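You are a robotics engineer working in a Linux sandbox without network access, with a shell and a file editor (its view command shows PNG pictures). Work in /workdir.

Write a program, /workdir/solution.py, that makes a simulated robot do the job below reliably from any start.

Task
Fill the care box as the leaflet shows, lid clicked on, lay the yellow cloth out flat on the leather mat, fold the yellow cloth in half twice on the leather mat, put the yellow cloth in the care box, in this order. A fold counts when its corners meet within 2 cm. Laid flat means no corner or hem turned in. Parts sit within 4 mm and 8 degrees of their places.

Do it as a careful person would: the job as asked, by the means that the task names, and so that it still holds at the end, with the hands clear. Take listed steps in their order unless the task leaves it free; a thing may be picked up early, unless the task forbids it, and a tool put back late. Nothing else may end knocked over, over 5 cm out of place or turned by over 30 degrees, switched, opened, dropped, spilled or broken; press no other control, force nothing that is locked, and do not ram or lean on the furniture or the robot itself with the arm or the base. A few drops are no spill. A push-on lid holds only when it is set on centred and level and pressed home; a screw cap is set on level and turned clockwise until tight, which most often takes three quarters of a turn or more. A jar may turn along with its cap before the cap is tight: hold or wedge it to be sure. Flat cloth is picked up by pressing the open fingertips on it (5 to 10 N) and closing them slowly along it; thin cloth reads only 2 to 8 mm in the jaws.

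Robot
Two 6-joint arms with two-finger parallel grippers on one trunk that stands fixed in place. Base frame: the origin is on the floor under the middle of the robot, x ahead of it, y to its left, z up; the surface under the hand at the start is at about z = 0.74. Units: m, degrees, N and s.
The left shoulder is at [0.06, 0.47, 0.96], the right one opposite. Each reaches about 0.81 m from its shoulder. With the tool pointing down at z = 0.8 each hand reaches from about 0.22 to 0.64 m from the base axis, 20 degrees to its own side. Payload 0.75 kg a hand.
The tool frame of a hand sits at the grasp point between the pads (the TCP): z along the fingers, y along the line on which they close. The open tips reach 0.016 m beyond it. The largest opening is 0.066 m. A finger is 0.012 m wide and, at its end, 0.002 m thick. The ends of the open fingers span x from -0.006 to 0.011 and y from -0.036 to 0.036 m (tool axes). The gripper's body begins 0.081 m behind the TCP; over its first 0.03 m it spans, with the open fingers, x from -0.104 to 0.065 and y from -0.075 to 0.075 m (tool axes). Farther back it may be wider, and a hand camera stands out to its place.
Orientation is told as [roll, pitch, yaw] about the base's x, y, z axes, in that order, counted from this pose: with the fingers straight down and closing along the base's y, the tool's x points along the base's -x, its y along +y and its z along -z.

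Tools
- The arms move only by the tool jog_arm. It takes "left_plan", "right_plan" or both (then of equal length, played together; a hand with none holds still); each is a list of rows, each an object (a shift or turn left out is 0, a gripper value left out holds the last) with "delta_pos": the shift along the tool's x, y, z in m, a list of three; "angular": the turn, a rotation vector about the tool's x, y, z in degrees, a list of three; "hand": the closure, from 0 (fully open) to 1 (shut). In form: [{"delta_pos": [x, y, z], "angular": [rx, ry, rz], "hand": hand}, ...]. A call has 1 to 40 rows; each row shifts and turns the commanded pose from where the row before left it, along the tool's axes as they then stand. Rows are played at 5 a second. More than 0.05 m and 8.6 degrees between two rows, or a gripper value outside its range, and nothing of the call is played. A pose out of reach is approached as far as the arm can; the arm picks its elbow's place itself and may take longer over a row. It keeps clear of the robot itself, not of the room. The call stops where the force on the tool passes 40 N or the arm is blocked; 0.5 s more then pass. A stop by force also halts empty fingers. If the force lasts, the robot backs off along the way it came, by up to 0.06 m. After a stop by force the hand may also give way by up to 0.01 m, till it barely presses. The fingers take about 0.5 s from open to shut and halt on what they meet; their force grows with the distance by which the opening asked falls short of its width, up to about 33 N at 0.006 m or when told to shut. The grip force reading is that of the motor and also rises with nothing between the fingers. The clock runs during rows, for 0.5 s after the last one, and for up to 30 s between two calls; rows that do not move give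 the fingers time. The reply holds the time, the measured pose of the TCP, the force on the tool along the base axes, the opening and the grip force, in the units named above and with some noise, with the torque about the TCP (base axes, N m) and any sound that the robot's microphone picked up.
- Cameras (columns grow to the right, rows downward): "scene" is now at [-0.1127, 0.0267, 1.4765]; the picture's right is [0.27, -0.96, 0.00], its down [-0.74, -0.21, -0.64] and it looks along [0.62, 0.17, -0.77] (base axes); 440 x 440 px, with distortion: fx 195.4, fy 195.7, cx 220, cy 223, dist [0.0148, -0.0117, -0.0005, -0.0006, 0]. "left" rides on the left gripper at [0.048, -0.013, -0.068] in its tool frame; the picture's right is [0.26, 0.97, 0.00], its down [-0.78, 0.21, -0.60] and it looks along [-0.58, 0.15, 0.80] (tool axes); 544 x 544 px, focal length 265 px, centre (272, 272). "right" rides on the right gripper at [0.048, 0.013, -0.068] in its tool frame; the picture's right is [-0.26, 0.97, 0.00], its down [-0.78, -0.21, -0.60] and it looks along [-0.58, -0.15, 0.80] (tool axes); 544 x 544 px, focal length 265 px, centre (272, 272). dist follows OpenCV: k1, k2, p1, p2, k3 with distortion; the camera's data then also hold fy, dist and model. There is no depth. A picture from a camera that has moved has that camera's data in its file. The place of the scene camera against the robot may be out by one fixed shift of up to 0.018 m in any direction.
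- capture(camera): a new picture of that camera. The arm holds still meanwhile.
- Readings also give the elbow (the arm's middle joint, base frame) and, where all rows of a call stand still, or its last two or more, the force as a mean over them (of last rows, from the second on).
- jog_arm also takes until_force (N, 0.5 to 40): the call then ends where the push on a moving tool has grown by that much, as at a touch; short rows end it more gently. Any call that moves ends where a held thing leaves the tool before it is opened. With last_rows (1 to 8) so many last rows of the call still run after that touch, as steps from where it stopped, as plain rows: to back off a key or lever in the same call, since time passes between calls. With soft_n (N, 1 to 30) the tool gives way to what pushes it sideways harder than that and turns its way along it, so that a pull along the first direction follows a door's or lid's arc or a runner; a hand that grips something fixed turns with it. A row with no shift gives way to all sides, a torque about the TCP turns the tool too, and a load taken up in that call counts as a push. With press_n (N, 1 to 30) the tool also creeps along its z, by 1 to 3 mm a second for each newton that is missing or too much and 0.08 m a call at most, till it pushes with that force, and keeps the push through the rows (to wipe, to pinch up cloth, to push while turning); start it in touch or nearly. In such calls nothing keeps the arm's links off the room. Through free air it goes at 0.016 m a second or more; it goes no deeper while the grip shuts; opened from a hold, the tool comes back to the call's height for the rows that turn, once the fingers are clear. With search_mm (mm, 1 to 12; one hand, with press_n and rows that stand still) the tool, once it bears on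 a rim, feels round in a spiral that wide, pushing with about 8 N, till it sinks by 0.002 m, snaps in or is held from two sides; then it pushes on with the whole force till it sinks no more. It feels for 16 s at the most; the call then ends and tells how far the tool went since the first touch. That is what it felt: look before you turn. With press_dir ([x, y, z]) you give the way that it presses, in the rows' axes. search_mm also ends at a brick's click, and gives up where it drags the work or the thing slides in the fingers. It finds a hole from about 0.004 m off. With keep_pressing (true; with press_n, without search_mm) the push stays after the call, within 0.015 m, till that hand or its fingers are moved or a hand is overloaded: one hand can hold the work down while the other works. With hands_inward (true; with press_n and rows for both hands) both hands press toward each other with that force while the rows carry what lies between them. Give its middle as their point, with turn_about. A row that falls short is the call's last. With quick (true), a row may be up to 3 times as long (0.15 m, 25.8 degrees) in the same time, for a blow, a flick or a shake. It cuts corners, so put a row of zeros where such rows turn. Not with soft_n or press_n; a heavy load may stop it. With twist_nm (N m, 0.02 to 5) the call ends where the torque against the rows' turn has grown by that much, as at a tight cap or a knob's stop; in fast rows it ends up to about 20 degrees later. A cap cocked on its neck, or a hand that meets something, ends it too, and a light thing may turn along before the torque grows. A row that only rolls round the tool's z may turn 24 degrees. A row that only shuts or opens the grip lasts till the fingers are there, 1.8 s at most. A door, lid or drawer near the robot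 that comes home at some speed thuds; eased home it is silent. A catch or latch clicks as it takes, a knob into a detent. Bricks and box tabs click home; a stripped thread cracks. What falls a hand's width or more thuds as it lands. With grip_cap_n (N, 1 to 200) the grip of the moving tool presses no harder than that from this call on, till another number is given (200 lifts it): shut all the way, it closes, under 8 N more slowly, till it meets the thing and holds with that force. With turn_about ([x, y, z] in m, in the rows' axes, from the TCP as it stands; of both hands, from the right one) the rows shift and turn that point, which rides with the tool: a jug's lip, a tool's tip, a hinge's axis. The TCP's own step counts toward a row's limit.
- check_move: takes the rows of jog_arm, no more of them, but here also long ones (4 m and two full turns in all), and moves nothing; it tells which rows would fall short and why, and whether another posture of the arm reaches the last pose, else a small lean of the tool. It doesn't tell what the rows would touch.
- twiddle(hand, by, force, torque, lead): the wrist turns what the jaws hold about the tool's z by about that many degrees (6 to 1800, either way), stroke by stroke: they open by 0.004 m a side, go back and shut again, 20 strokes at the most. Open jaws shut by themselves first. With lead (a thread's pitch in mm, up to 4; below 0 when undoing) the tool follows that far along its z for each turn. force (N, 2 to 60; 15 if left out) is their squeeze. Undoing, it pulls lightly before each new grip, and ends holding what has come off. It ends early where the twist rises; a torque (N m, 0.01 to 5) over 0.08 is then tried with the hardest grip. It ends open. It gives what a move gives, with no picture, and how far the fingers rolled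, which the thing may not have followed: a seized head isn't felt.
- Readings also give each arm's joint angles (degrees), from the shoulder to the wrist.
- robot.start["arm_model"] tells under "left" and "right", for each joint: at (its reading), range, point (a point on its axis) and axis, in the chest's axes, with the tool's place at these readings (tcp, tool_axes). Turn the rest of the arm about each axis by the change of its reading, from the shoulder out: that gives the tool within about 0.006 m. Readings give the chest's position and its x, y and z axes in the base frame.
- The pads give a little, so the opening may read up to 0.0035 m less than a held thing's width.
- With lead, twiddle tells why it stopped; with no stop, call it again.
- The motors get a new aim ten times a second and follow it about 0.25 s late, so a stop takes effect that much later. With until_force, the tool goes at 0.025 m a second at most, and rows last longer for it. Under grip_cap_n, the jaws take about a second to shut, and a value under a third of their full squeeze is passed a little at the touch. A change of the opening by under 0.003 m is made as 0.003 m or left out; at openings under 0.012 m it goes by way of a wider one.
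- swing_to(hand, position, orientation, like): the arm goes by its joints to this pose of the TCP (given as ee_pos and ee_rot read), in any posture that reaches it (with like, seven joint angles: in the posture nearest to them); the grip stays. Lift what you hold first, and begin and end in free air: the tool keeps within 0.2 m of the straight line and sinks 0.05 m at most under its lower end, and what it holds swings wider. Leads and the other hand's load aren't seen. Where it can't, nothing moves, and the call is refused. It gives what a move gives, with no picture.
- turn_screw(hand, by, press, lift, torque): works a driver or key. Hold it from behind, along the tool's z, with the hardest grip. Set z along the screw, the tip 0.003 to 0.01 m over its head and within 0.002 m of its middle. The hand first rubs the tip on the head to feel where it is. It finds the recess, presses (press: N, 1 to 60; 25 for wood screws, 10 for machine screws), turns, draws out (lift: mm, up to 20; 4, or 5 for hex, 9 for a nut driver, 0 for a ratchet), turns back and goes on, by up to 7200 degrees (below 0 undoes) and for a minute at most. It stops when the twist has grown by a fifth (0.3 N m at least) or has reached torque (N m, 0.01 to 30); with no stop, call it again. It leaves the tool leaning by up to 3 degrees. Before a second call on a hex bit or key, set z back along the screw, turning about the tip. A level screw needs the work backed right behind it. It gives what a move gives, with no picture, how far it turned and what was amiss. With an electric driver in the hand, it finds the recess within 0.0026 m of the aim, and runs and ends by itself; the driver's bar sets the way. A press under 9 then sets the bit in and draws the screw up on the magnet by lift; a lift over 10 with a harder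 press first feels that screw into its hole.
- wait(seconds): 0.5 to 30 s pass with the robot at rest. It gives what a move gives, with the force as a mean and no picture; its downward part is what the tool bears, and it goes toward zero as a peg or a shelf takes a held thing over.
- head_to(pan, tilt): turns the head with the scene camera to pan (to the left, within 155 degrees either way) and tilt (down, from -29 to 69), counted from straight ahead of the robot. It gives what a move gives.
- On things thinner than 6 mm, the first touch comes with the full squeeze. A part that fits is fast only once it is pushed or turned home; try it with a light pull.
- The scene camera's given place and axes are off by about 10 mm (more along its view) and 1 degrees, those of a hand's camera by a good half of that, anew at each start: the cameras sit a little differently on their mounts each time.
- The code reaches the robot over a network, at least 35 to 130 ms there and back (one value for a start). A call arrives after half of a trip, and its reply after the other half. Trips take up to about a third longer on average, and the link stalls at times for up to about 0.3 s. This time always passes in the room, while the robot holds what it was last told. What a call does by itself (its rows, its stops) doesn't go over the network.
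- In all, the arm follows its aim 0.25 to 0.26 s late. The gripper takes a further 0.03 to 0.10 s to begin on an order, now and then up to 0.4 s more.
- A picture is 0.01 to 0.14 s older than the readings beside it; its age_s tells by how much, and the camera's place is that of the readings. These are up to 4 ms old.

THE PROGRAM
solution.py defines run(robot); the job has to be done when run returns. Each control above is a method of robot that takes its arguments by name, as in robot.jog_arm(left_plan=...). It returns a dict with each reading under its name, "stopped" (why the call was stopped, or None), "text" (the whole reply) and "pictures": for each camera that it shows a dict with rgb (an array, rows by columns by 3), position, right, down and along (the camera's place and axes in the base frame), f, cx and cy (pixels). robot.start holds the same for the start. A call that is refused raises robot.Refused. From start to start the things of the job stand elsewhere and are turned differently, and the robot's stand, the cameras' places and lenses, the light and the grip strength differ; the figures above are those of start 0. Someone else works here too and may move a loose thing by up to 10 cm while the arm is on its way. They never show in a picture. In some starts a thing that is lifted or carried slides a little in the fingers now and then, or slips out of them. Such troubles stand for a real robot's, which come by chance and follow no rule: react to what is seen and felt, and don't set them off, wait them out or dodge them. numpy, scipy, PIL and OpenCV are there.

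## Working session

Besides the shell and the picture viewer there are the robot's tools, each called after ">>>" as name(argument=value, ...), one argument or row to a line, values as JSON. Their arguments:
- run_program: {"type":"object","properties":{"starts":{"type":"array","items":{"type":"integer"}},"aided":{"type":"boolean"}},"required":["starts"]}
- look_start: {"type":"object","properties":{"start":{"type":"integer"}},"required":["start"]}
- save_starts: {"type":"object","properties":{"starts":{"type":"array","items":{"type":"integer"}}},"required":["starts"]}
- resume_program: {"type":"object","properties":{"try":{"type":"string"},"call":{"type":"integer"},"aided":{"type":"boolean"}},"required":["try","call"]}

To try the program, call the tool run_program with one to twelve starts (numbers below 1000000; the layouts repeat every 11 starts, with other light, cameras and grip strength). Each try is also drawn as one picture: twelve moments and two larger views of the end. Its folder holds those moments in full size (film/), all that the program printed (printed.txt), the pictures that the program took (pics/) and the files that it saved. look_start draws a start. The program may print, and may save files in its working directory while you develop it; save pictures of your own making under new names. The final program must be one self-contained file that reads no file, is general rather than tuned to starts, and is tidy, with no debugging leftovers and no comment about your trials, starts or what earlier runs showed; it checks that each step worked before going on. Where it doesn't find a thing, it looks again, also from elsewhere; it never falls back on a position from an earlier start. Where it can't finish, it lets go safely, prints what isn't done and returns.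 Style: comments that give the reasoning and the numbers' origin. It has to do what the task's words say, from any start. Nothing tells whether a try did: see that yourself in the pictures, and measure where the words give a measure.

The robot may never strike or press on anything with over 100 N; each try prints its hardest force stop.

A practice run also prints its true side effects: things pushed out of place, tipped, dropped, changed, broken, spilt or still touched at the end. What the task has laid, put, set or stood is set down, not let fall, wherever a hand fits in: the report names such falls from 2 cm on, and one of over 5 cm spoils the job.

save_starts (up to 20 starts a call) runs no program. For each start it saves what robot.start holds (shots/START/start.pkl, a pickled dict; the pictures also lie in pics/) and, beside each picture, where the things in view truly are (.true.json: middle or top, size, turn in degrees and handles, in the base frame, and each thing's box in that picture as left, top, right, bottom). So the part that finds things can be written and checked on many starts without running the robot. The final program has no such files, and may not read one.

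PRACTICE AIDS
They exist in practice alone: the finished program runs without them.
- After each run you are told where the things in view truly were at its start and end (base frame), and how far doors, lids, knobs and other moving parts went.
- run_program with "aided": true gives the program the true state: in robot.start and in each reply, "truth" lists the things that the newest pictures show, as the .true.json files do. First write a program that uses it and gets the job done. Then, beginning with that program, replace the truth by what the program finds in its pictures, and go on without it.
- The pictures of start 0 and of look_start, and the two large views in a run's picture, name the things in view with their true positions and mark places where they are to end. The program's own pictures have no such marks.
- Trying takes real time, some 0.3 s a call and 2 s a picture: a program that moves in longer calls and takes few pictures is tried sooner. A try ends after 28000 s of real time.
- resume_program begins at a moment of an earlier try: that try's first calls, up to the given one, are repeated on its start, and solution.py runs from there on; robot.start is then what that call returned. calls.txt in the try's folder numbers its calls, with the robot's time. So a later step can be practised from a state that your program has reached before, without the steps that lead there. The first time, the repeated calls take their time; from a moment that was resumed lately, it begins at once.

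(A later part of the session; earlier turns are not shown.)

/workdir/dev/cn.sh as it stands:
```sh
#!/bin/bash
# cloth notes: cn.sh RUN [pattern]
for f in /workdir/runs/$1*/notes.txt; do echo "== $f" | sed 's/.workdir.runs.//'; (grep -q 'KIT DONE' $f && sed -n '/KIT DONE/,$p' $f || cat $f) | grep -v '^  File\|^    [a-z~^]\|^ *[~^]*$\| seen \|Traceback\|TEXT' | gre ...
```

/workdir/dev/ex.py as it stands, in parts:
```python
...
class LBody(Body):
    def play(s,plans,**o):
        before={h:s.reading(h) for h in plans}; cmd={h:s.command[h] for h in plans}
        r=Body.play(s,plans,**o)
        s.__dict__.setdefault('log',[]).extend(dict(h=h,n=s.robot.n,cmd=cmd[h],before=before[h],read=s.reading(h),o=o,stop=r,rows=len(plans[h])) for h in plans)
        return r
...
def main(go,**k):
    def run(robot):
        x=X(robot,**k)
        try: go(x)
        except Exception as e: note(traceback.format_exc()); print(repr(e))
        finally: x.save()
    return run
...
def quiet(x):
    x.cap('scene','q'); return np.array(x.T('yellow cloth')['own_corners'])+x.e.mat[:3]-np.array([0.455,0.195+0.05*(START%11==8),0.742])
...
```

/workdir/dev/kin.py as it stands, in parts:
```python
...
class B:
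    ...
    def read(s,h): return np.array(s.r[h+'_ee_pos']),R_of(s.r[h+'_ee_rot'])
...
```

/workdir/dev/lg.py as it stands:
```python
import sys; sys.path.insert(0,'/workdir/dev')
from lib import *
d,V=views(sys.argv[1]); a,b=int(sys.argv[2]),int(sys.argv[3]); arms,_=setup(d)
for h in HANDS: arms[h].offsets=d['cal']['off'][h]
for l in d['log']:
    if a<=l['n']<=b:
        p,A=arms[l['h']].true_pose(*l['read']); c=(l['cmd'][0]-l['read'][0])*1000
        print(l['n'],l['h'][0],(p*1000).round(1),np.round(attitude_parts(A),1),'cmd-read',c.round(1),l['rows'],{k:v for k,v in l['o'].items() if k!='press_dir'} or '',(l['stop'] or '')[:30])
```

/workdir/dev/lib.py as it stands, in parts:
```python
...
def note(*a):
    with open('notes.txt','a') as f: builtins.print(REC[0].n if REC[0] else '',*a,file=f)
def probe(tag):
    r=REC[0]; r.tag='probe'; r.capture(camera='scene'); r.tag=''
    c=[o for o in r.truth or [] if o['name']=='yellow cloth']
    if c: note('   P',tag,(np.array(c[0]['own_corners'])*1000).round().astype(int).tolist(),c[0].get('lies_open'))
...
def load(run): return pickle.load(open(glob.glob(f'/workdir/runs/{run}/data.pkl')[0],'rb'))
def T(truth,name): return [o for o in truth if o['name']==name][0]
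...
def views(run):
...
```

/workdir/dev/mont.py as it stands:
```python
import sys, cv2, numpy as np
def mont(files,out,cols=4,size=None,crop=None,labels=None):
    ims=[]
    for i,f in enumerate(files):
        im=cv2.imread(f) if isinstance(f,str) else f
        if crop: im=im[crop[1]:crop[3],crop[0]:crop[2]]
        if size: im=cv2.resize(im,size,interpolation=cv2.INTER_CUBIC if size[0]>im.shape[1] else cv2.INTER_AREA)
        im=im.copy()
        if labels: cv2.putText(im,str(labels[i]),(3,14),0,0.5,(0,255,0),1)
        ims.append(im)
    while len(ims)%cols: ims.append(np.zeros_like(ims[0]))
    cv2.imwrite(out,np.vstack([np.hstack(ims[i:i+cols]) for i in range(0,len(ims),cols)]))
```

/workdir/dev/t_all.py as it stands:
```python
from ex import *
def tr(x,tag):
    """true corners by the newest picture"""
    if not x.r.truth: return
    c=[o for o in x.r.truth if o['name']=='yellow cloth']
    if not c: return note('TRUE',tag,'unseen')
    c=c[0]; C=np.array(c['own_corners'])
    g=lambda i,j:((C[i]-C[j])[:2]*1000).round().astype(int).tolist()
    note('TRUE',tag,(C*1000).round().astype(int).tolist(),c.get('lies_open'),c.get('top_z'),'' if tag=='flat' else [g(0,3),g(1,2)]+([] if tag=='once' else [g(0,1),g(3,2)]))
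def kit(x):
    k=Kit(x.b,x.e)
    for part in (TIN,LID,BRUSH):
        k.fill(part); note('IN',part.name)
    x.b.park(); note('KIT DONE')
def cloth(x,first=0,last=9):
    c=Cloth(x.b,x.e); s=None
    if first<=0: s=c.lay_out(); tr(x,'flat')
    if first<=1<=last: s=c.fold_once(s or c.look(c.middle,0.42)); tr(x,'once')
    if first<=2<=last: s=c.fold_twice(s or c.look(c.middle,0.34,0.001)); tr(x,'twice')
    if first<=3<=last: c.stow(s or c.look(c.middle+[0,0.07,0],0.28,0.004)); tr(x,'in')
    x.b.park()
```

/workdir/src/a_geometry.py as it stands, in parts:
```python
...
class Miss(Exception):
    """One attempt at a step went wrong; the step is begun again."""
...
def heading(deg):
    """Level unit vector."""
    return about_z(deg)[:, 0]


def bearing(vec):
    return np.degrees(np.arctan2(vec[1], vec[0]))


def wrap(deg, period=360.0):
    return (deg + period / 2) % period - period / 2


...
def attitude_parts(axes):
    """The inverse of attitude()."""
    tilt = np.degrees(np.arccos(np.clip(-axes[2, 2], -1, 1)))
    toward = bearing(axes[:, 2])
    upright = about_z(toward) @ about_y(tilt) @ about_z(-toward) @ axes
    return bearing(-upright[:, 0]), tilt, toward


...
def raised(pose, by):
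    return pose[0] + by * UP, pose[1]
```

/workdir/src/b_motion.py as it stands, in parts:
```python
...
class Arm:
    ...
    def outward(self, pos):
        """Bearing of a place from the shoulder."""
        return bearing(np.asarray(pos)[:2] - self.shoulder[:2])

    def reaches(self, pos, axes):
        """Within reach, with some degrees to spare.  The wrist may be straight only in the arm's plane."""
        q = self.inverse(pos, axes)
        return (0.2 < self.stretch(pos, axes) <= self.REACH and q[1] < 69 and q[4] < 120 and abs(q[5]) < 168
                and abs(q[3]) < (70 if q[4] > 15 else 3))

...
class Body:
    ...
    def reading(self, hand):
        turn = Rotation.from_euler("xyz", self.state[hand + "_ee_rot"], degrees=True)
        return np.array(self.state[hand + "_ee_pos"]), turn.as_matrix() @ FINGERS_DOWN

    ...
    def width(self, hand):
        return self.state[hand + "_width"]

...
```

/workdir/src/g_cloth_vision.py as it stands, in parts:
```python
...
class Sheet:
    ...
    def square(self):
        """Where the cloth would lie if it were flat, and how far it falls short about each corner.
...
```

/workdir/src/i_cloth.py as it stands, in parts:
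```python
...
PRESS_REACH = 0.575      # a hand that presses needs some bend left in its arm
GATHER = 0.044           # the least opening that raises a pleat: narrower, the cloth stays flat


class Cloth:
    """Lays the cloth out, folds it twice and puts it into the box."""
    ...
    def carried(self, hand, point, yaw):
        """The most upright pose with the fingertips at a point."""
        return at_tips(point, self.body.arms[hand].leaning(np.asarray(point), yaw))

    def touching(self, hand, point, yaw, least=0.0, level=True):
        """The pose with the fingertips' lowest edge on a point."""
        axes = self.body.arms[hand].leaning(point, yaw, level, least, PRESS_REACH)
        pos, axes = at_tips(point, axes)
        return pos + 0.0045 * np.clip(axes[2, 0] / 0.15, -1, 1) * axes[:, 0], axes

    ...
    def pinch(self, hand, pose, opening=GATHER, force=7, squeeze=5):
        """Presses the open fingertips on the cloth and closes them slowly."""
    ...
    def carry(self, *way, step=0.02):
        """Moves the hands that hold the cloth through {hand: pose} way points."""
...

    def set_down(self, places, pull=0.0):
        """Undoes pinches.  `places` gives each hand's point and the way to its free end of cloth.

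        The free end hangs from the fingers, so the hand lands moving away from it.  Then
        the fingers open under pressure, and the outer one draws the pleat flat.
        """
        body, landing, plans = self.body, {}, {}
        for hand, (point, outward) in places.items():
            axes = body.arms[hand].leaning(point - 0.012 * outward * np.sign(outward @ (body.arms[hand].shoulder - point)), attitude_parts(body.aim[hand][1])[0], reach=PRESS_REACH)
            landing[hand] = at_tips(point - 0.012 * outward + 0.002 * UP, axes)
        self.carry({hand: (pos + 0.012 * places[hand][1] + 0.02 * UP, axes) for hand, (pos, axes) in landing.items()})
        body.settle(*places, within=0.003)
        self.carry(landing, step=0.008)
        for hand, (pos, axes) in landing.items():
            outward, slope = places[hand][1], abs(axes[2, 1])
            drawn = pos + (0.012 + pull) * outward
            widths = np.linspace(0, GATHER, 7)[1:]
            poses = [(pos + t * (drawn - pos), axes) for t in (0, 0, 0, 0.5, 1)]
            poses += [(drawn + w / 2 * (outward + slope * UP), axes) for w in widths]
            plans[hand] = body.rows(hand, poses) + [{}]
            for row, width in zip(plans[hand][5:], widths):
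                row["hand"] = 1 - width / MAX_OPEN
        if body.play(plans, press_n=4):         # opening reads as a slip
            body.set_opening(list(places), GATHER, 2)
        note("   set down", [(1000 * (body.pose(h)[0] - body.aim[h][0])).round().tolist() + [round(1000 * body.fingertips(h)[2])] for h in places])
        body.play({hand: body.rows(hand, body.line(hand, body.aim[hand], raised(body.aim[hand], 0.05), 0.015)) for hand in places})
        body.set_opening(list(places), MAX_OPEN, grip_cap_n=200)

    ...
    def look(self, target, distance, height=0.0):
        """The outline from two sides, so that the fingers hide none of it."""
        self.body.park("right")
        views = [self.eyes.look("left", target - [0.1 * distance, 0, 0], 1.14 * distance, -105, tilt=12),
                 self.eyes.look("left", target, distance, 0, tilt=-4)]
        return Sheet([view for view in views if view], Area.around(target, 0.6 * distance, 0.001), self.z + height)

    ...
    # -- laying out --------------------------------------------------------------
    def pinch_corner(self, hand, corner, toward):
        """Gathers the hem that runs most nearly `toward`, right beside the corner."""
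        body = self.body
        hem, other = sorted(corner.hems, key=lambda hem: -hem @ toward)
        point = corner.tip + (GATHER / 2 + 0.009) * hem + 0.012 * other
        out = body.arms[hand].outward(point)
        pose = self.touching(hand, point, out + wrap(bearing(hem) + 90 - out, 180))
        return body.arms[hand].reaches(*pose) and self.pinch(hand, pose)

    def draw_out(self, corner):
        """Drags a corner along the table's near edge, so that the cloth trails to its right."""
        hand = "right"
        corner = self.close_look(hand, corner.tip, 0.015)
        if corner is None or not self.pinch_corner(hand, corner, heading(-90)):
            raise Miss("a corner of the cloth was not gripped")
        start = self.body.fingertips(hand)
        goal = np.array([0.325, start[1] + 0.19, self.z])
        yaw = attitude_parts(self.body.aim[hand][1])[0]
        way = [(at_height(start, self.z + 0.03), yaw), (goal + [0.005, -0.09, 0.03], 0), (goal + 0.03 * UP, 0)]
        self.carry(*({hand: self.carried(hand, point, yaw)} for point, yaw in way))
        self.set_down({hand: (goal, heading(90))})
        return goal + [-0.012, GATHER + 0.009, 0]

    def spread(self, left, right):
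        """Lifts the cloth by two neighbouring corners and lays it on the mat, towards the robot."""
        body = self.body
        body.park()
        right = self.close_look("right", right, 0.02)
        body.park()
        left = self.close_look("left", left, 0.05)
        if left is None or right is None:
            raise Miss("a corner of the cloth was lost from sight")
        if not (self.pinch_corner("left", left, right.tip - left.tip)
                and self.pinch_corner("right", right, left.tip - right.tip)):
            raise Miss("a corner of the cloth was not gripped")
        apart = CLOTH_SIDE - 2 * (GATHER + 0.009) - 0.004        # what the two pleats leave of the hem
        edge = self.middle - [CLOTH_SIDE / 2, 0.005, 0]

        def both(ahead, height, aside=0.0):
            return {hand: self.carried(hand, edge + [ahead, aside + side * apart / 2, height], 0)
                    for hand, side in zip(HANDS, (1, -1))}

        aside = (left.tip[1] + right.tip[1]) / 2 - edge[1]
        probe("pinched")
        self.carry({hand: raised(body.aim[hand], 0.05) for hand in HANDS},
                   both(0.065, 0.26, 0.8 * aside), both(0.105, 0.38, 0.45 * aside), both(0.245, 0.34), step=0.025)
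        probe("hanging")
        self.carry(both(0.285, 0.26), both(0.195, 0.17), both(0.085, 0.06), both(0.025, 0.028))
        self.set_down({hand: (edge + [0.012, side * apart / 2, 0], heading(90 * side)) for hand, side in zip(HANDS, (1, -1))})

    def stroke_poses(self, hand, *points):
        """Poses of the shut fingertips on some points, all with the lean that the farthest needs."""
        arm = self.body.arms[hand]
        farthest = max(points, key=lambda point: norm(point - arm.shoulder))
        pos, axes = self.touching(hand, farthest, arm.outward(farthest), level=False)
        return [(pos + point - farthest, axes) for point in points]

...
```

```bash
cd /workdir; ls runs | tail -30; for r in 062_start0 062_start2; do python - <<E
import sys; sys.path.insert(0,'dev')
from lib import *
d=load('$r'); print([(i,p['n'],p['cam'][0],p['tag'][-12:]) for i,p in enumerate(d['pics']) if p['n']>330][:24])
E
done
```

```text
054_start15
054_start3
054_start6
054_start7
054_start8
054_start9
055_start1
055_start2
055_start3
055_start7
055_start8
055_start9
056_start1
056_start7
056_start8
056_start9
057_start9
058_start9
059_start9
060_start9
061_start0
061_start3
061_start5
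061_start8
062_start0
062_start2
062_start4
062_start5
062_start6
062_start8
[(56, 332, 'l', 'se_look look'), (57, 349, 's', 'probe'), (58, 351, 's', 'probe'), (59, 360, 's', 'ook overview'), (60, 363, 'l', 'en look look'), (61, 366, 'l', 'en look look'), (62, 367, 's', 'probe'), (63, 412, 'l', 'en look look'), (64, 415, 'l', 'en look look'), (65, 416, 's', 'probe'), (66, 429, 'l', 'en look look'), (67, 432, 'l', 'en look look'), (68, 433, 's', 'probe'), (69, 475, 'l', 'en look look'), (70, 478, 'l', 'en look look'), (71, 479, 's', 'probe')]
[(54, 331, 'r', 'corners look'), (55, 335, 'r', 'se_look look'), (56, 339, 'l', 'se_look look'), (57, 355, 's', 'probe'), (58, 357, 's', 'probe'), (59, 366, 's', 'ook overview'), (60, 369, 'l', 'en look look'), (61, 372, 'l', 'en look look'), (62, 373, 's', 'probe'), (63, 416, 'l', 'en look look'), (64, 419, 'l', 'en look look'), (65, 420, 's', 'probe'), (66, 435, 'l', 'en look look'), (67, 438, 'l', 'en look look'), (68, 439, 's', 'probe'), (69, 481, 'l', 'en look look'), (70, 484, 'l', 'en look look'), (71, 485, 's', 'probe')]
```

```bash
cd /workdir; python dev/tv.py 062_start0 '[61,64,67]' 3; cp dev/m.png dev/m1.png; python dev/tv.py 062_start2 '[61,64,67]' 3; cp dev/m.png dev/m2.png; python - <<'E'
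import cv2,numpy as np
cv2.imwrite('/workdir/dev/m.png',np.vstack([cv2.imread('/workdir/dev/m1.png'),cv2.imread('/workdir/dev/m2.png')]))
E
python dev/lg.py 062_start2 373 402 | cut -c1-150
```

```text
3
3
374 l [296.1 241.3 789.7] [-44.    0.5  -1.9] cmd-read [-0.5 -2.2 -0.4] 9  
375 l [296.8 242.5 770.6] [-44.    0.4  31.6] cmd-read [-1.1 -3.4  0.6] 1  
376 l [296.6 242.8 760.3] [-44.    0.3  45.7] cmd-read [-0.7 -3.7 -0.2] 2  
377 r [301.4  62.8 794.8] [65.2 11.3 65.2] cmd-read [ -8.3   0.6 -19.8] 16  
378 r [301.7  63.2 776.1] [65.3 11.4 64.9] cmd-read [ -8.7  -0.3 -19. ] 1  
379 r [304.5  58.8 769.6] [64.9 10.6 64.5] cmd-read [ -9.1   1.2 -16.2] 1  
380 r [304.8  58.3 761. ] [64.9 10.3 64.5] cmd-read [ -9.4   1.4 -18.6] 2  
381 l [323.2 270.3 758.9] [-44.5   0.8 -17.3] cmd-read [-0.8  0.2  5. ] 10 {'press_n': 4} 
381 r [324.2  96.5 761.1] [64.9 11.2 64.6] cmd-read [-10.6  -1.7 -17.3] 10 {'press_n': 4} 
382 r [324.8  97.9 760.9] [64.9 11.5 65.1] cmd-read [-11.2  -3.1 -16.4] 4 {'press_n': 9, 'keep_pressing': True} 
383 l [327.3 323.  759.3] [-45.1   2.2 -24.1] cmd-read [-3.6  7.6  4.8] 11 {'press_n': 3} 
384 l [320.5 337.2 781.7] [-44.1   0.3 101.4] cmd-read [ 4.1 -6.9 13.6] 3  
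385 l [501.6 240.8 793.1] [-15.1   0.3 -21.1] cmd-read [-1.2 -4.  -1.4] 10  
386 l [501.5 240.8 774.1] [-15.    0.3 -19.8] cmd-read [-1.  -4.  -0.5] 1  
387 l [501.1 240.9 770.6] [-14.9   0.2 -21.4] cmd-read [ 1.1 -3.8  0.8] 1  
388 l [501.3 241.1 761.8] [-14.8   0.2 -20.8] cmd-read [ 0.8 -3.8 -1.6] 2  
389 l [584.7 314.3 758.9] [ -15.8    0.4 -108.7] cmd-read [ 6.8 11.5  2.9] 19 {'press_n': 3} 
390 l [588.  331.7 782.6] [ -14.7    0.5 -154.4] cmd-read [ 7.3 -6.5 22.3] 3  
391 l [495.1  77.8 793.8] [-38.   27.9 -37.9] cmd-read [ 0.3 -4.7 -2.6] 11  
392 l [495.1  77.6 775. ] [-38.   27.9 -37.7] cmd-read [ 0.5 -4.6 -1.7] 1  
393 l [496.2  80.9 770.8] [-37.6  27.5 -37.5] cmd-read [ 4.  -8.5  2.1] 1  
394 l [498.2  78.8 772.1] [-37.6  28.  -37.7] cmd-read [ 3.3 -8.8  1.9] 1  
395 l [498.2  78.6 760.1] [-37.4  27.9 -37.6] cmd-read [ 3.6 -8.3  2.8] 2  
396 l [544.1  62.8 760. ] [-37.9  28.2 -38.2] cmd-read [ 49.1 -11.    4.1] 16 {'press_n': 3} stopped in row 12 (left hand):
397 l [544.5  62.  796.4] [-37.9  28.6 -38. ] cmd-read [ 2.  -1.7 11.2] 3  
398 r [326.1 103.1 793.1] [64.9 12.9 65.6] cmd-read [-10.4  -3.1  -2. ] 3  
399 l [501.1 260.3 796.2] [-25.5   1.  -44.4] cmd-read [ 0.4  2.5 -9.1] 10  
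400 l [501.6 260.2 776.6] [-25.4   1.  -43.7] cmd-read [-0.2  2.7 -7.5] 1  
401 l [500.1 261.7 769.7] [-25.4   0.3 154.6] cmd-read [ 2.8  1.5 -4.3] 1  
402 l [500.7 261.6 758.5] [-25.4   0.5 153.2] cmd-read [ 2.8  1.3 -4.4] 2  
```

View /workdir/dev/m.png

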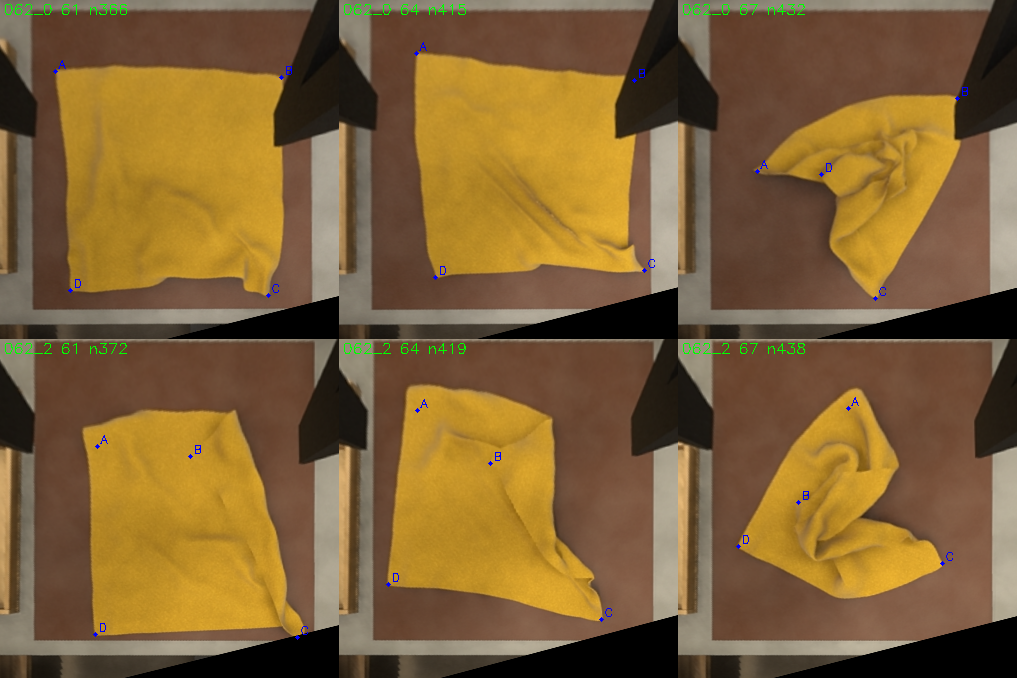

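```bash
cd /workdir; dev/cn.sh 062_start0 . 200 | head -24; python - <<'E'
import sys; sys.path.insert(0,'dev')
from lib import *
d,V=views('062_start0'); print([(i,p['n'],p['cam'][0],p['tag'][-12:]) for i,p in enumerate(d['pics']) if 285<p['n']<335])
print([o for o in d['pics'][62]['truth'] if o['name']=='yellow cloth'])
E
python dev/tv.py 062_start0 '[48,53,55,56]' 4 0.2 -0.28 0.64 0.18 0.0015
```

```text
== 062_start0/notes.txt
286 KIT DONE
287 rough [ 0.393 -0.156  0.748] 0.22
306    pinch right [ 3.1  1.8 -1.9] 0
307    width 0.0022
311    set down [[8.0, -1.0, 0.0, 743]]
315 rough [ 0.346 -0.05   0.748] 0.3
339    pinch left [ 0.8 -2.7  0.4] 0
340    width 0.002
347    pinch right [ 0.1 -0.3 -2. ] 0
348    width 0.0097
349    P pinched [[376, 18, 743], [367, -50, 740], [304, -175, 741], [325, 54, 743]] 0.27
351    P hanging [[524, 292, 835], [566, 69, 840], [514, 103, 1065], [515, 282, 1067]] 0.14
356    set down [[5.0, -6.0, 0.0, 744], [-2.0, 10.0, 0.0, 747]]
360 rough [0.43  0.196 0.748] 0.88
366 sheet 0.891 [0.281 0.29  0.286 0.254] [26. 11. 19. 28.] [-3. 15.] -2.0
367    P  [[570, 344, 743], [560, 51, 743], [277, 69, 744], [285, 327, 743]] 0.89
415 sheet 0.832 [0.248 0.281 0.29  0.267] [42. 14. 19. 56.] [ 1. -0.] -6.3
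416    P  [[593, 316, 743], [557, 33, 743], [309, 21, 745], [302, 292, 743]] 0.84
421    pinch left [ 1.  -0.7  1. ] 0
422    width 0.002
432 sheet 0.403 [0.065 0.264 0.223 0.228] [166. 103.  45. 108.] [  2. -81.] 40.7
433    P  [[439, 314, 754], [533, 53, 743], [274, 161, 743], [435, 231, 758]] 0.43
478 sheet 0.498 [0.283 0.218 0.069 0.276] [ 68.  39. 111. 158.] [75. 98.] -9.6
[(46, 287, 's', 'ook overview'), (47, 290, 'r', 'corners look'), (48, 293, 'r', 'corners look'), (49, 296, 'r', 'corners look'), (50, 299, 'r', 'se_look look'), (51, 315, 's', 'ook overview'), (52, 318, 'r', 'corners look'), (53, 321, 'r', 'corners look'), (54, 324, 'r', 'corners look'), (55, 328, 'r', 'se_look look'), (56, 332, 'l', 'se_look look')]
[{'name': 'yellow cloth', 'centre': [0.428, 0.192, 0.745], 'corners': [[0.285, 0.327, 0.743], [0.277, 0.069, 0.744], [0.56, 0.051, 0.743], [0.57, 0.344, 0.743]], 'top_z': 0.758, 'own_corners': [[0.57, 0.344, 0.743], [0.56, 0.051, 0.743], [0.277, 0.069, 0.744], [0.285, 0.327, 0.743]], 'lies_open': 0.89}]
4
```

View /workdir/dev/m.png

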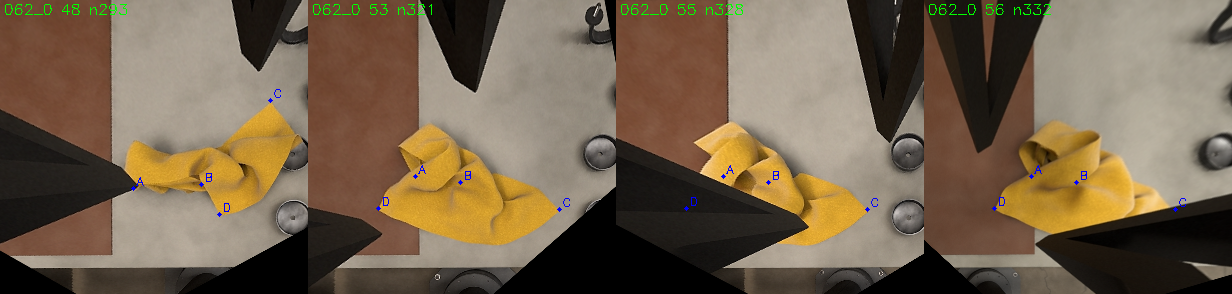

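```bash
cd /workdir; cat dev/mont.py; cat > dev/pp.py <<'E'
"""raw pictures: pp.py RUN[,RUN] 'indices or tag' cols [x0 y0 x1 y1 scale]"""
import sys; sys.path.insert(0,'/workdir/dev')
from lib import *
a=sys.argv; ims=[];lab=[]
for r in a[1].split(','):
    r=glob.glob(f'/workdir/runs/{r}*')[0].split('/')[-1]; d=load(r)
    idx=eval(a[2]) if a[2][0]=='[' else [i for i,p in enumerate(d['pics']) if any(t in p['tag'] for t in a[2].split('|'))]
    for i in idx:
        im=d['pics'][i]['rgb'][...,::-1]
        if len(a)>4:
            x0,y0,x1,y1=map(int,a[4:8]); im=cv2.resize(im[y0:y1,x0:x1],None,fx=float(a[8]),fy=float(a[8]),interpolation=cv2.INTER_CUBIC)
        ims.append(np.ascontiguousarray(im)); lab.append(f"{r[:3]}_{r.split('start')[1]} {i} n{d['pics'][i]['n']}")
mont(ims,'/workdir/dev/m.png',cols=int(a[3]),size=ims[0].shape[1::-1],labels=lab); print(len(ims))
E
sed -i "s/r=REC\[0\]; r.tag='probe'/r=REC[0]; r.tag='probe '+tag/" dev/lib.py
python - <<'E'
import sys; sys.path.insert(0,'/workdir/dev')
from lib import *
ims=[];lab=[]
for s in (0,2,5,6,8):
    d=load(f'062_start{s}'); i=[i for i,p in enumerate(d['pics']) if p['tag']=='probe'][1]
    ims.append(cv2.resize(d['pics'][i]['rgb'][90:300,100:290,::-1],None,fx=1.3,fy=1.3)); lab.append(str(s))
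mont(ims,'/workdir/dev/m.png',cols=5,size=ims[0].shape[1::-1],labels=lab)
E
dev/cn.sh 062 'hanging|pinched'
```

```text
import sys, cv2, numpy as np
def mont(files,out,cols=4,size=None,crop=None,labels=None):
    ims=[]
    for i,f in enumerate(files):
        im=cv2.imread(f) if isinstance(f,str) else f
        if crop: im=im[crop[1]:crop[3],crop[0]:crop[2]]
        if size: im=cv2.resize(im,size,interpolation=cv2.INTER_CUBIC if size[0]>im.shape[1] else cv2.INTER_AREA)
        im=im.copy()
        if labels: cv2.putText(im,str(labels[i]),(3,14),0,0.5,(0,255,0),1)
        ims.append(im)
    while len(ims)%cols: ims.append(np.zeros_like(ims[0]))
    cv2.imwrite(out,np.vstack([np.hstack(ims[i:i+cols]) for i in range(0,len(ims),cols)]))
== 062_start0/notes.txt
349    P pinched [[376, 18, 743], [367, -50, 740], [304, -175, 741], [325, 54, 743]] 0.27
351    P hanging [[524, 292, 835], [566, 69, 840], [514, 103, 1065], [515, 282, 1067]] 0.14
== 062_start2/notes.txt
355    P pinched [[368, 3, 741], [359, -70, 741], [254, -181, 753], [313, 53, 743]] 0.28
357    P hanging [[563, 291, 831], [577, 178, 892], [492, 94, 1053], [514, 284, 1071]] 0.23
== 062_start4/notes.txt
== 062_start5/notes.txt
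368    P pinched [[370, 7, 741], [365, -60, 740], [290, -183, 740], [317, 51, 743]] 0.26
370    P hanging [[516, 290, 852], [536, 82, 824], [515, 115, 1057], [513, 275, 1062]] 0.16
== 062_start6/notes.txt
375    P pinched [[372, 12, 742], [366, -60, 741], [288, -185, 741], [320, 54, 743]] 0.28
377    P hanging [[551, 301, 831], [563, 59, 831], [514, 98, 1062], [523, 281, 1068]] 0.18
== 062_start8/notes.txt
340    P pinched [[370, 57, 742], [369, -11, 740], [337, -139, 740], [335, 79, 743]] 0.28
342    P hanging [[508, 352, 861], [552, 117, 843], [524, 157, 1071], [516, 331, 1066]] 0.2
```

View /workdir/dev/m.png

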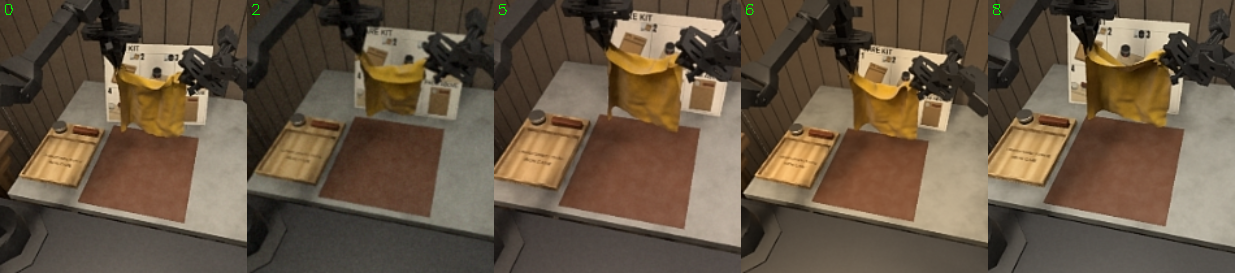

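```bash
cd /workdir; python - <<'E'
p='src/i_cloth.py'; s=open(p).read()
a=s.index("    def pinch_corner("); b=s.index("    def draw_out(")
s=s[:a]+'''    def pinch_corner(self, hand, corner, hem):
        """Gathers one of a corner's two hems, right beside the corner.  Returns the hand's yaw against that hem."""
        arm = self.body.arms[hand]
        point = corner.tip + (GATHER / 2 + 0.009) * corner.hems[hem] + INSIDE * corner.hems[1 - hem]
        out, along = arm.outward(point), bearing(corner.hems[hem])
        yaw = out + wrap(along + 90 - out, 180)
        pose = self.touching(hand, point, yaw)
        if not (arm.reaches(*pose) and self.pinch(hand, pose)):
            raise Miss("a corner of the cloth was not gripped")
        return wrap(yaw - along)

'''+s[b:]
s=s.replace('''        if corner is None or not self.pinch_corner(hand, corner, heading(-90)):
            raise Miss("a corner of the cloth was not gripped")
''','''        if corner is None:
            raise Miss("a corner of the cloth was lost from sight")
        self.pinch_corner(hand, corner, np.argmin([hem[1] for hem in corner.hems]))
''')
a=s.index("        if not (self.pinch_corner(\"left\", left, right.tip"); b=s.index("    def stroke_poses(")
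s=s[:a]+'''        yaws = {"left": self.pinch_corner("left", left, 1), "right": self.pinch_corner("right", right, 0)}
        note("   yaws", yaws)
        apart = CLOTH_SIDE - 2 * INSIDE - SLACK
        edge = self.middle - [CLOTH_SIDE / 2, 0, 0]

        def both(ahead, height, aside=0.0, narrower=0.0):
            return {hand: self.carried(hand, edge + [ahead, aside + side * (apart - narrower) / 2, height], yaws[hand])
                    for hand, side in zip(HANDS, (1, -1))}

        aside = (left.tip[1] + right.tip[1]) / 2 - edge[1]
        probe("pinched")
        self.carry({hand: raised(body.aim[hand], 0.05) for hand in HANDS},
                   both(0.065, 0.26, 0.8 * aside, 0.03), both(0.105, 0.36, 0.45 * aside, 0.01), both(0.245, 0.32), step=0.025)
        probe("hanging")
        self.carry(both(0.295, 0.25), both(0.205, 0.16), both(0.095, 0.06), both(0.04, 0.028))
        probe("low")
        self.set_down({hand: (edge + [GATHER + 0.009, side * apart / 2, 0], heading(180)) for hand, side in zip(HANDS, (1, -1))})

'''+s[b:]
s=s.replace("the cloth stays flat\n","the cloth stays flat\nINSIDE = 0.011           # from a hem to the fingers' middle\nSLACK = 0.004\n")
s=s.replace("attitude_parts(body.aim[hand][1])[0], reach=PRESS_REACH)","attitude_parts(body.aim[hand][1])[0], True, reach=PRESS_REACH)")
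open(p,'w').write(s)
E
cat > dev/t_sp.py <<'E'
from t_all import *
def show(x,c,tag=''):
    s=c.look(c.middle,0.42); sq,g=s.square(); t=x.T('yellow cloth')
    note('sheet',tag,round(s.share,3),s.sides,(1000*g).round(),(1000*(sq[:3]-c.middle))[:2].round(),sq[3].round(1),'TRUE',t['lies_open'],t['top_z']); return s
def go(x):
    c=Cloth(x.b,x.e); C=quiet(x); C[:,2]=c.z
    c.spread(C[3],C[2]); show(x,c)
E
cat > solution.py <<'E'
import sys; sys.path.insert(0,'/workdir/dev')
from t_sp import *
run=main(go)
E
python - <<'E'
import sys; sys.path.insert(0,'/workdir/dev')
from lib import *
for s in (0,2,5,6,8):
    d=load(f'062_start{s}'); print(s,[(p['n']) for i,p in enumerate(d['pics']) if p['tag'].endswith('overview')][-2:],[(p['n']) for i,p in enumerate(d['pics']) if p['tag'].endswith('corners look')][-1:])
E
sed -n '322,326p' runs/062_start0/calls.txt | cut -c1-100
```

```text
0 [315, 360] [324]
2 [322, 366] [331]
5 [334, 380] [343]
6 [342, 386] [351]
8 [307, 351] [316]
322 399.8 s jog_arm
323 400.8 s jog_arm
324 400.9 s capture
325 405.6 s jog_arm
326 407.8 s jog_arm
```

>>> resume_program(
  try="062_start0",
  call=315,
  aided=true,
)

```text
start 0: the program ran to its end; ended at 467 s after 42 calls; force stops 0; side effects: none; picture: runs/063_start0/film.png
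truly, at the start (base frame, m): care box middle [0.435, 0.39, 0.753], turned -28.0 degrees; polish tin middle [0.567, -0.036, 0.759], turned -91.0 degrees; polish brush middle [0.638, -0.175, 0.757], turned 77.0 degrees; polish tin lid middle [0.513, -0.116, 0.745], turned -83.0 degrees; yellow cloth middle [0.389, -0.132, 0.758], its own corners [[0.358, -0.022, 0.741], [0.364, -0.124, 0.741], [0.49, -0.228, 0.741], [0.319, -0.151, 0.741]], 24% lying open; leather mat top [0.455, 0.195, 0.742], turned -90.0 degrees; care box top [0.418, 0.357, 0.747], turned -28.0 degrees; long candle arm middle [0.31, -0.595, 0.769], turned -90.0 degrees; candlestick foot middle [0.49, -0.595, 0.819], turned -90.0 degrees; drip pan middle [0.41, -0.355, 0.745], turned -90.0 degrees; drip pan middle [0.315, -0.355, 0.745], turned -90.0 degrees
truly, at the end (base frame, m): care box middle [0.453, 0.505, 0.751], turned -90.0 degrees; polish brush middle [0.56, 0.46, 0.764], turned 90.0 degrees; polish tin lid middle [0.557, 0.571, 0.78], turned -15.0 degrees; yellow cloth middle [0.421, 0.187, 0.744], its own corners [[0.511, 0.314, 0.743], [0.549, 0.043, 0.743], [0.28, 0.046, 0.743], [0.283, 0.331, 0.743]], 89% lying open; leather mat top [0.455, 0.195, 0.742], turned -90.0 degrees; care box top [0.416, 0.505, 0.745], turned -90.0 degrees; drip pan middle [0.315, -0.355, 0.745], turned -90.0 degrees; drip pan middle [0.41, -0.355, 0.745], turned -90.0 degrees; long candle arm middle [0.31, -0.595, 0.769], turned -90.0 degrees; drip pan middle [0.315, -0.26, 0.745], turned -90.0 degrees; drip pan middle [0.41, -0.26, 0.745], turned -90.0 degrees; drip pan middle [0.5, -0.307, 0.745], turned -90.0 degrees; candlestick foot middle [0.49, -0.595, 0.819], turned -90.0 degrees; short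 candle arm middle [0.585, -0.32, 0.767], turned -90.0 degrees
```

>>> resume_program(
  try="062_start2",
  call=322,
  aided=true,
)

```text
start 2: the program ran to its end; ended at 477 s after 41 calls; force stops 0; side effects: none; picture: runs/064_start2/film.png
truly, at the start (base frame, m): care box middle [0.457, 0.382, 0.753], turned 84.0 degrees; polish tin middle [0.476, -0.088, 0.759], turned -104.0 degrees; polish brush middle [0.615, -0.075, 0.757], turned -3.0 degrees; polish tin lid middle [0.607, -0.167, 0.745], turned 68.0 degrees; yellow cloth middle [0.389, -0.132, 0.758], its own corners [[0.358, -0.022, 0.741], [0.364, -0.124, 0.741], [0.49, -0.229, 0.741], [0.319, -0.151, 0.741]], 24% lying open; leather mat top [0.455, 0.195, 0.742], turned -90.0 degrees; care box top [0.494, 0.378, 0.747], turned 84.0 degrees; drip pan middle [0.315, -0.26, 0.745], turned -90.0 degrees; drip pan middle [0.41, -0.26, 0.745], turned -90.0 degrees; drip pan middle [0.5, -0.307, 0.745], turned -90.0 degrees; drip pan middle [0.315, -0.355, 0.745], turned -90.0 degrees; drip pan middle [0.41, -0.355, 0.745], turned -90.0 degrees; short candle arm middle [0.585, -0.32, 0.767], turned -90.0 degrees
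truly, at the end (base frame, m): care box middle [0.442, 0.503, 0.751], turned -91.0 degrees; polish tin middle [0.548, 0.568, 0.764], turned -43.0 degrees; polish brush middle [0.546, 0.458, 0.762], turned 90.0 degrees; polish tin lid middle [0.548, 0.568, 0.78], turned 146.0 degrees; yellow cloth middle [0.392, 0.194, 0.745], its own corners [[0.522, 0.352, 0.743], [0.531, 0.061, 0.743], [0.279, 0.04, 0.743], [0.284, 0.329, 0.743]], 84% lying open; leather mat top [0.455, 0.195, 0.742], turned -90.0 degrees; care box top [0.405, 0.504, 0.745], turned -91.0 degrees; drip pan middle [0.315, -0.355, 0.745], turned -90.0 degrees; drip pan middle [0.41, -0.355, 0.745], turned -90.0 degrees; long candle arm middle [0.31, -0.595, 0.769], turned -90.0 degrees; drip pan middle [0.315, -0.26, 0.745], turned -90.0 degrees; drip pan middle [0.41, -0.26, 0.745], turned -90.0 degrees; drip pan middle [0.5, -0.307, 0.745], turned -90.0 degrees; candlestick foot middle [0.49, -0.595, 0.819], turned -90.0 degrees; short candle arm middle [0.585, -0.32, 0.767], turned -90.0 degrees
```

```bash
cd /workdir; dev/cn.sh 063; dev/cn.sh 064
```

```text
== 063_start0/notes.txt
15    pinch left [ 2.4 -0.6  0.3] 0
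16    width 0.014
23    pinch right [ 1.1  0.  -1.8] 0
24    width 0.002
24    yaws {'left': np.float64(-90.0), 'right': np.float64(90.0)}
25    P pinched [[375, 17, 743], [368, -53, 740], [337, -183, 740], [343, 59, 743]] 0.26
27    P hanging [[527, 321, 820], [524, 49, 836], [530, 57, 1042], [515, 327, 1046]] 0.15
29    P low [[497, 303, 743], [542, 43, 743], [324, 43, 757], [313, 328, 759]] 0.78
33    set down [[8.0, -3.0, 0.0, 744], [16.0, 5.0, 0.0, 745]]
42 sheet  0.893 [0.269 0.285 0.252 0.283] [10. 27. 43. 14.] [0. 4.] -0.2 TRUE 0.89 0.765
== 064_start2/notes.txt
15    pinch left [-0.1 -0.8  1.4] 0
16    width 0.0022
22    pinch right [ 0.7  0.  -1.6] 0
23    width 0.0024
23    yaws {'left': np.float64(-90.0), 'right': np.float64(90.0)}
24    P pinched [[368, 3, 741], [361, -73, 741], [309, -199, 740], [327, 58, 742]] 0.3
26    P hanging [[527, 279, 807], [556, 47, 870], [526, 57, 1040], [522, 324, 1042]] 0.14
28    P low [[569, 310, 743], [492, 32, 743], [322, 37, 753], [320, 326, 755]] 0.76
32    set down [[6.0, -1.0, 0.0, 744], [14.0, 4.0, 0.0, 744]]
41 sheet  0.844 [0.254 0.288 0.239 0.287] [32. 16.  3. 56.] [-44.   6.] 4.0 TRUE 0.84 0.765
```

```bash
cd /workdir; python dev/pp.py 063,064 'hanging|low' 4 100 90 290 300 1.5; cp dev/m.png dev/m1.png; python dev/tv.py 063,064 '[-1]' 2 0.22 -0.02 0.66 0.42 0.0012; python - <<'E'
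import cv2,numpy as np
a,b=cv2.imread('/workdir/dev/m1.png'),cv2.imread('/workdir/dev/m.png'); b=np.pad(b,((0,0),(0,a.shape[1]-b.shape[1]),(0,0)))
cv2.imwrite('/workdir/dev/m.png',np.vstack([a,b]))
E
```

```text
4
2
```

View /workdir/dev/m.png

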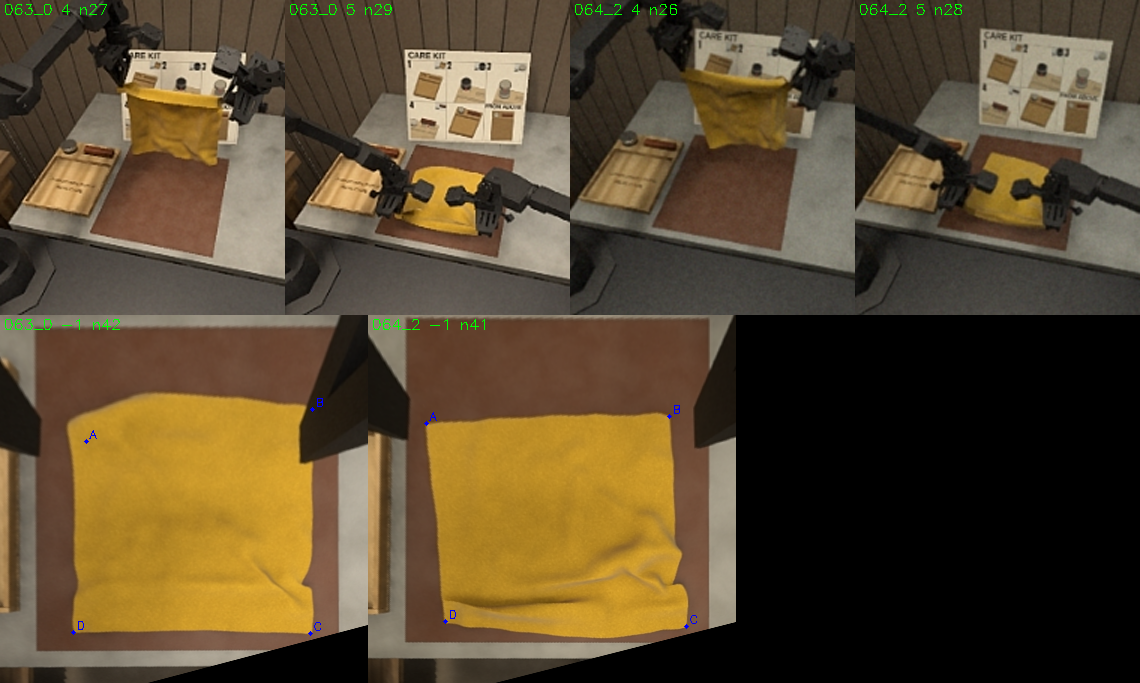

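```bash
cd /workdir; python - <<'E'
p='src/i_cloth.py'; s=open(p).read()
s=s.replace('''        probe("hanging")
        self.carry(both(0.295, 0.25), both(0.205, 0.16), both(0.095, 0.06), both(0.04, 0.028))
        probe("low")
        self.set_down({hand: (edge + [GATHER + 0.009, side * apart / 2, 0], heading(180)) for hand, side in zip(HANDS, (1, -1))})
''','''        probe("hanging")
        self.hook(both)
        self.carry(both(0.33, 0.275), both(0.23, 0.2), both(0.12, 0.07), both(0.06, 0.028))
        probe("low")
        self.set_down({hand: (edge + [GATHER + 0.039, side * apart / 2, 0], heading(180)) for hand, side in zip(HANDS, (1, -1))}, drag=0.035)
''')
s=s.replace("def set_down(self, places, pull=0.0):","def set_down(self, places, pull=0.0, drag=0.0):")
s=s.replace('''            plans[hand] = body.rows(hand, poses) + [{}]
''','''            poses += [(poses[-1][0] + d * outward, axes) for d in np.arange(0.0, drag + 0.001, 0.007)]
            plans[hand] = body.rows(hand, poses)
''')
open(p,'w').write(s)
E
cat > dev/t_sp.py <<'E'
from t_all import *
def show(x,c,tag=''):
    s=c.look(c.middle,0.42); sq,g=s.square(); t=x.T('yellow cloth')
    note('sheet',tag,round(s.share,3),s.sides,(1000*g).round(),(1000*(sq[:3]-c.middle))[:2].round(),sq[3].round(1),'TRUE',t['lies_open'],t['top_z']); return s
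def go(x):
    c=Cloth(x.b,x.e); C=quiet(x); C[:,2]=c.z; b=x.b
    def hook(both):
        for t in (1,4):
            b.state=x.r.wait(seconds=t); probe('wait')
        for d in ([0,0,0.04],[0.04,0,0]):
            rows={h:[{'delta_pos':(b.reading(h)[1].T@(k*np.array(d))).tolist()} for k in (1,0,-1,0,1,0,-1,0,0)] for h in HANDS}
            note(b.play(rows,quick=True),[b.width(h) for h in HANDS]); probe('shaken')
    c.hook=hook
    c.spread(C[3],C[2]); show(x,c)
    c.hook=lambda both:0
    C=quiet(x); C[:,2]=c.z; c.spread(C[3],C[2]); show(x,c)
E
```

```text
(no output)
```

>>> resume_program(
  try="062_start2",
  call=322,
  aided=true,
)

```text
start 2: the program ran to its end; ended at 461 s after 36 calls; force stops 1, the hardest at 40 N; side effects: care cloth is still touched; picture: runs/065_start2/film.png
truly, at the start (base frame, m): care box middle [0.457, 0.382, 0.753], turned 84.0 degrees; polish tin middle [0.476, -0.088, 0.759], turned -104.0 degrees; polish brush middle [0.615, -0.075, 0.757], turned -3.0 degrees; polish tin lid middle [0.607, -0.167, 0.745], turned 68.0 degrees; yellow cloth middle [0.389, -0.132, 0.758], its own corners [[0.358, -0.022, 0.741], [0.364, -0.124, 0.741], [0.49, -0.229, 0.741], [0.319, -0.151, 0.741]], 24% lying open; leather mat top [0.455, 0.195, 0.742], turned -90.0 degrees; care box top [0.494, 0.378, 0.747], turned 84.0 degrees; drip pan middle [0.315, -0.26, 0.745], turned -90.0 degrees; drip pan middle [0.41, -0.26, 0.745], turned -90.0 degrees; drip pan middle [0.5, -0.307, 0.745], turned -90.0 degrees; drip pan middle [0.315, -0.355, 0.745], turned -90.0 degrees; drip pan middle [0.41, -0.355, 0.745], turned -90.0 degrees; short candle arm middle [0.585, -0.32, 0.767], turned -90.0 degrees
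truly, at the end (base frame, m): care box middle [0.442, 0.503, 0.751], turned -91.0 degrees; polish brush middle [0.546, 0.458, 0.762], turned 90.0 degrees; polish tin lid middle [0.548, 0.568, 0.78], turned 146.0 degrees; yellow cloth middle [0.529, 0.186, 0.843], its own corners [[0.54, 0.309, 0.743], [0.527, 0.05, 0.743], [0.491, 0.047, 0.922], [0.548, 0.319, 0.948]], 20% lying open; leather mat top [0.455, 0.195, 0.742], turned -90.0 degrees; care box top [0.405, 0.504, 0.745], turned -91.0 degrees; care kit leaflet middle [0.798, 0.187, 0.873], turned -89.0 degrees; drip pan middle [0.41, -0.26, 0.745], turned -90.0 degrees; drip pan middle [0.315, -0.26, 0.745], turned -90.0 degrees; drip pan middle [0.5, -0.307, 0.745], turned -90.0 degrees; short candle arm middle [0.585, -0.32, 0.767], turned -90.0 degrees
Miss('the cloth slipped')
```

```bash
cd /workdir; dev/cn.sh 065; cat > dev/st.py <<'E'
import cv2,numpy as np,sys
ims=[cv2.imread(f'/workdir/dev/{f}.png') for f in sys.argv[1:]]; w=max(i.shape[1] for i in ims)
cv2.imwrite('/workdir/dev/m.png',np.vstack([np.pad(i,((0,0),(0,w-i.shape[1]),(0,0))) for i in ims]))
E
python dev/pp.py 065 'hanging|wait|shaken' 6 130 100 280 250 1.3; cp dev/m.png dev/m1.png; python dev/tv.py 065 'show look look' 2 0.22 -0.02 0.66 0.42 0.0014; python dev/st.py m1 m
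```

```text
== 065_start2/notes.txt
15    pinch left [-0.4 -0.9  1.4] 0
16    width 0.0022
23    pinch right [ 0.2  1.3 -2. ] 0
24    width 0.0094
24    yaws {'left': np.float64(-90.0), 'right': np.float64(90.0)}
25    P pinched [[368, 3, 741], [361, -73, 741], [307, -201, 740], [327, 58, 742]] 0.3
27    P hanging [[516, 325, 803], [551, 52, 816], [525, 58, 1037], [521, 325, 1041]] 0.15
29    P wait [[505, 326, 803], [537, 54, 815], [525, 58, 1038], [521, 325, 1041]] 0.14
31    P wait [[505, 325, 803], [532, 53, 815], [526, 58, 1038], [521, 325, 1041]] 0.15
32 None [0.0022, 0.0022]
33    P shaken [[512, 334, 854], [534, 61, 851], [527, 59, 1075], [529, 322, 1090]] 0.15
34 None [0.0022, 0.0022]
35    P shaken [[505, 326, 844], [540, 56, 852], [528, 59, 1074], [525, 323, 1081]] 0.15
36 STOP 36 in row 16 (left hand): the force on the tool passed its limit at 40 N (the reading
lib.Miss: the cloth slipped
5Traceback (most recent call last):
  File "/workdir/dev/tv.py", line 21, in <module>
    mont(ims,'/workdir/dev/m.png',cols=int(a[3]) if len(a)>3 else 5,size=ims[0].shape[1::-1],labels=lab); print(len(ims))
                                                                         ~~~^^^
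IndexError: list index out of range
```

View /workdir/dev/m.png

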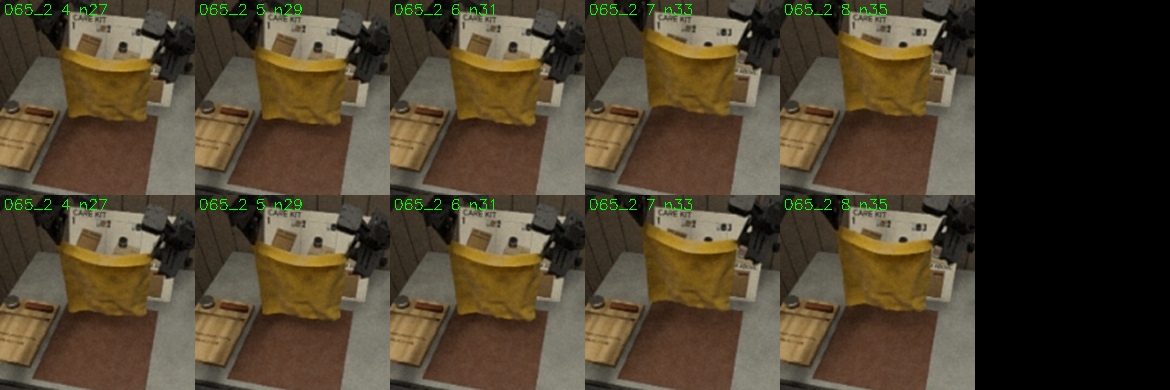

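```bash
cd /workdir; sed -i '/self.hook(both)/d' src/i_cloth.py; cat > dev/t_sp.py <<'E'
from t_all import *
def show(x,c,tag=''):
    s=c.look(c.middle,0.42); sq,g=s.square(); t=x.T('yellow cloth')
    note('sheet',tag,round(s.share,3),s.sides,(1000*g).round(),(1000*(sq[:3]-c.middle))[:2].round(),sq[3].round(1),'TRUE',t['lies_open'],t['top_z']); return s
def go(x):
    c=Cloth(x.b,x.e); b=x.b
    for i in range(3):
        C=quiet(x); C[:,2]=c.z; c.spread(C[3],C[2]); show(x,c)
E
```

```text
(no output)
```

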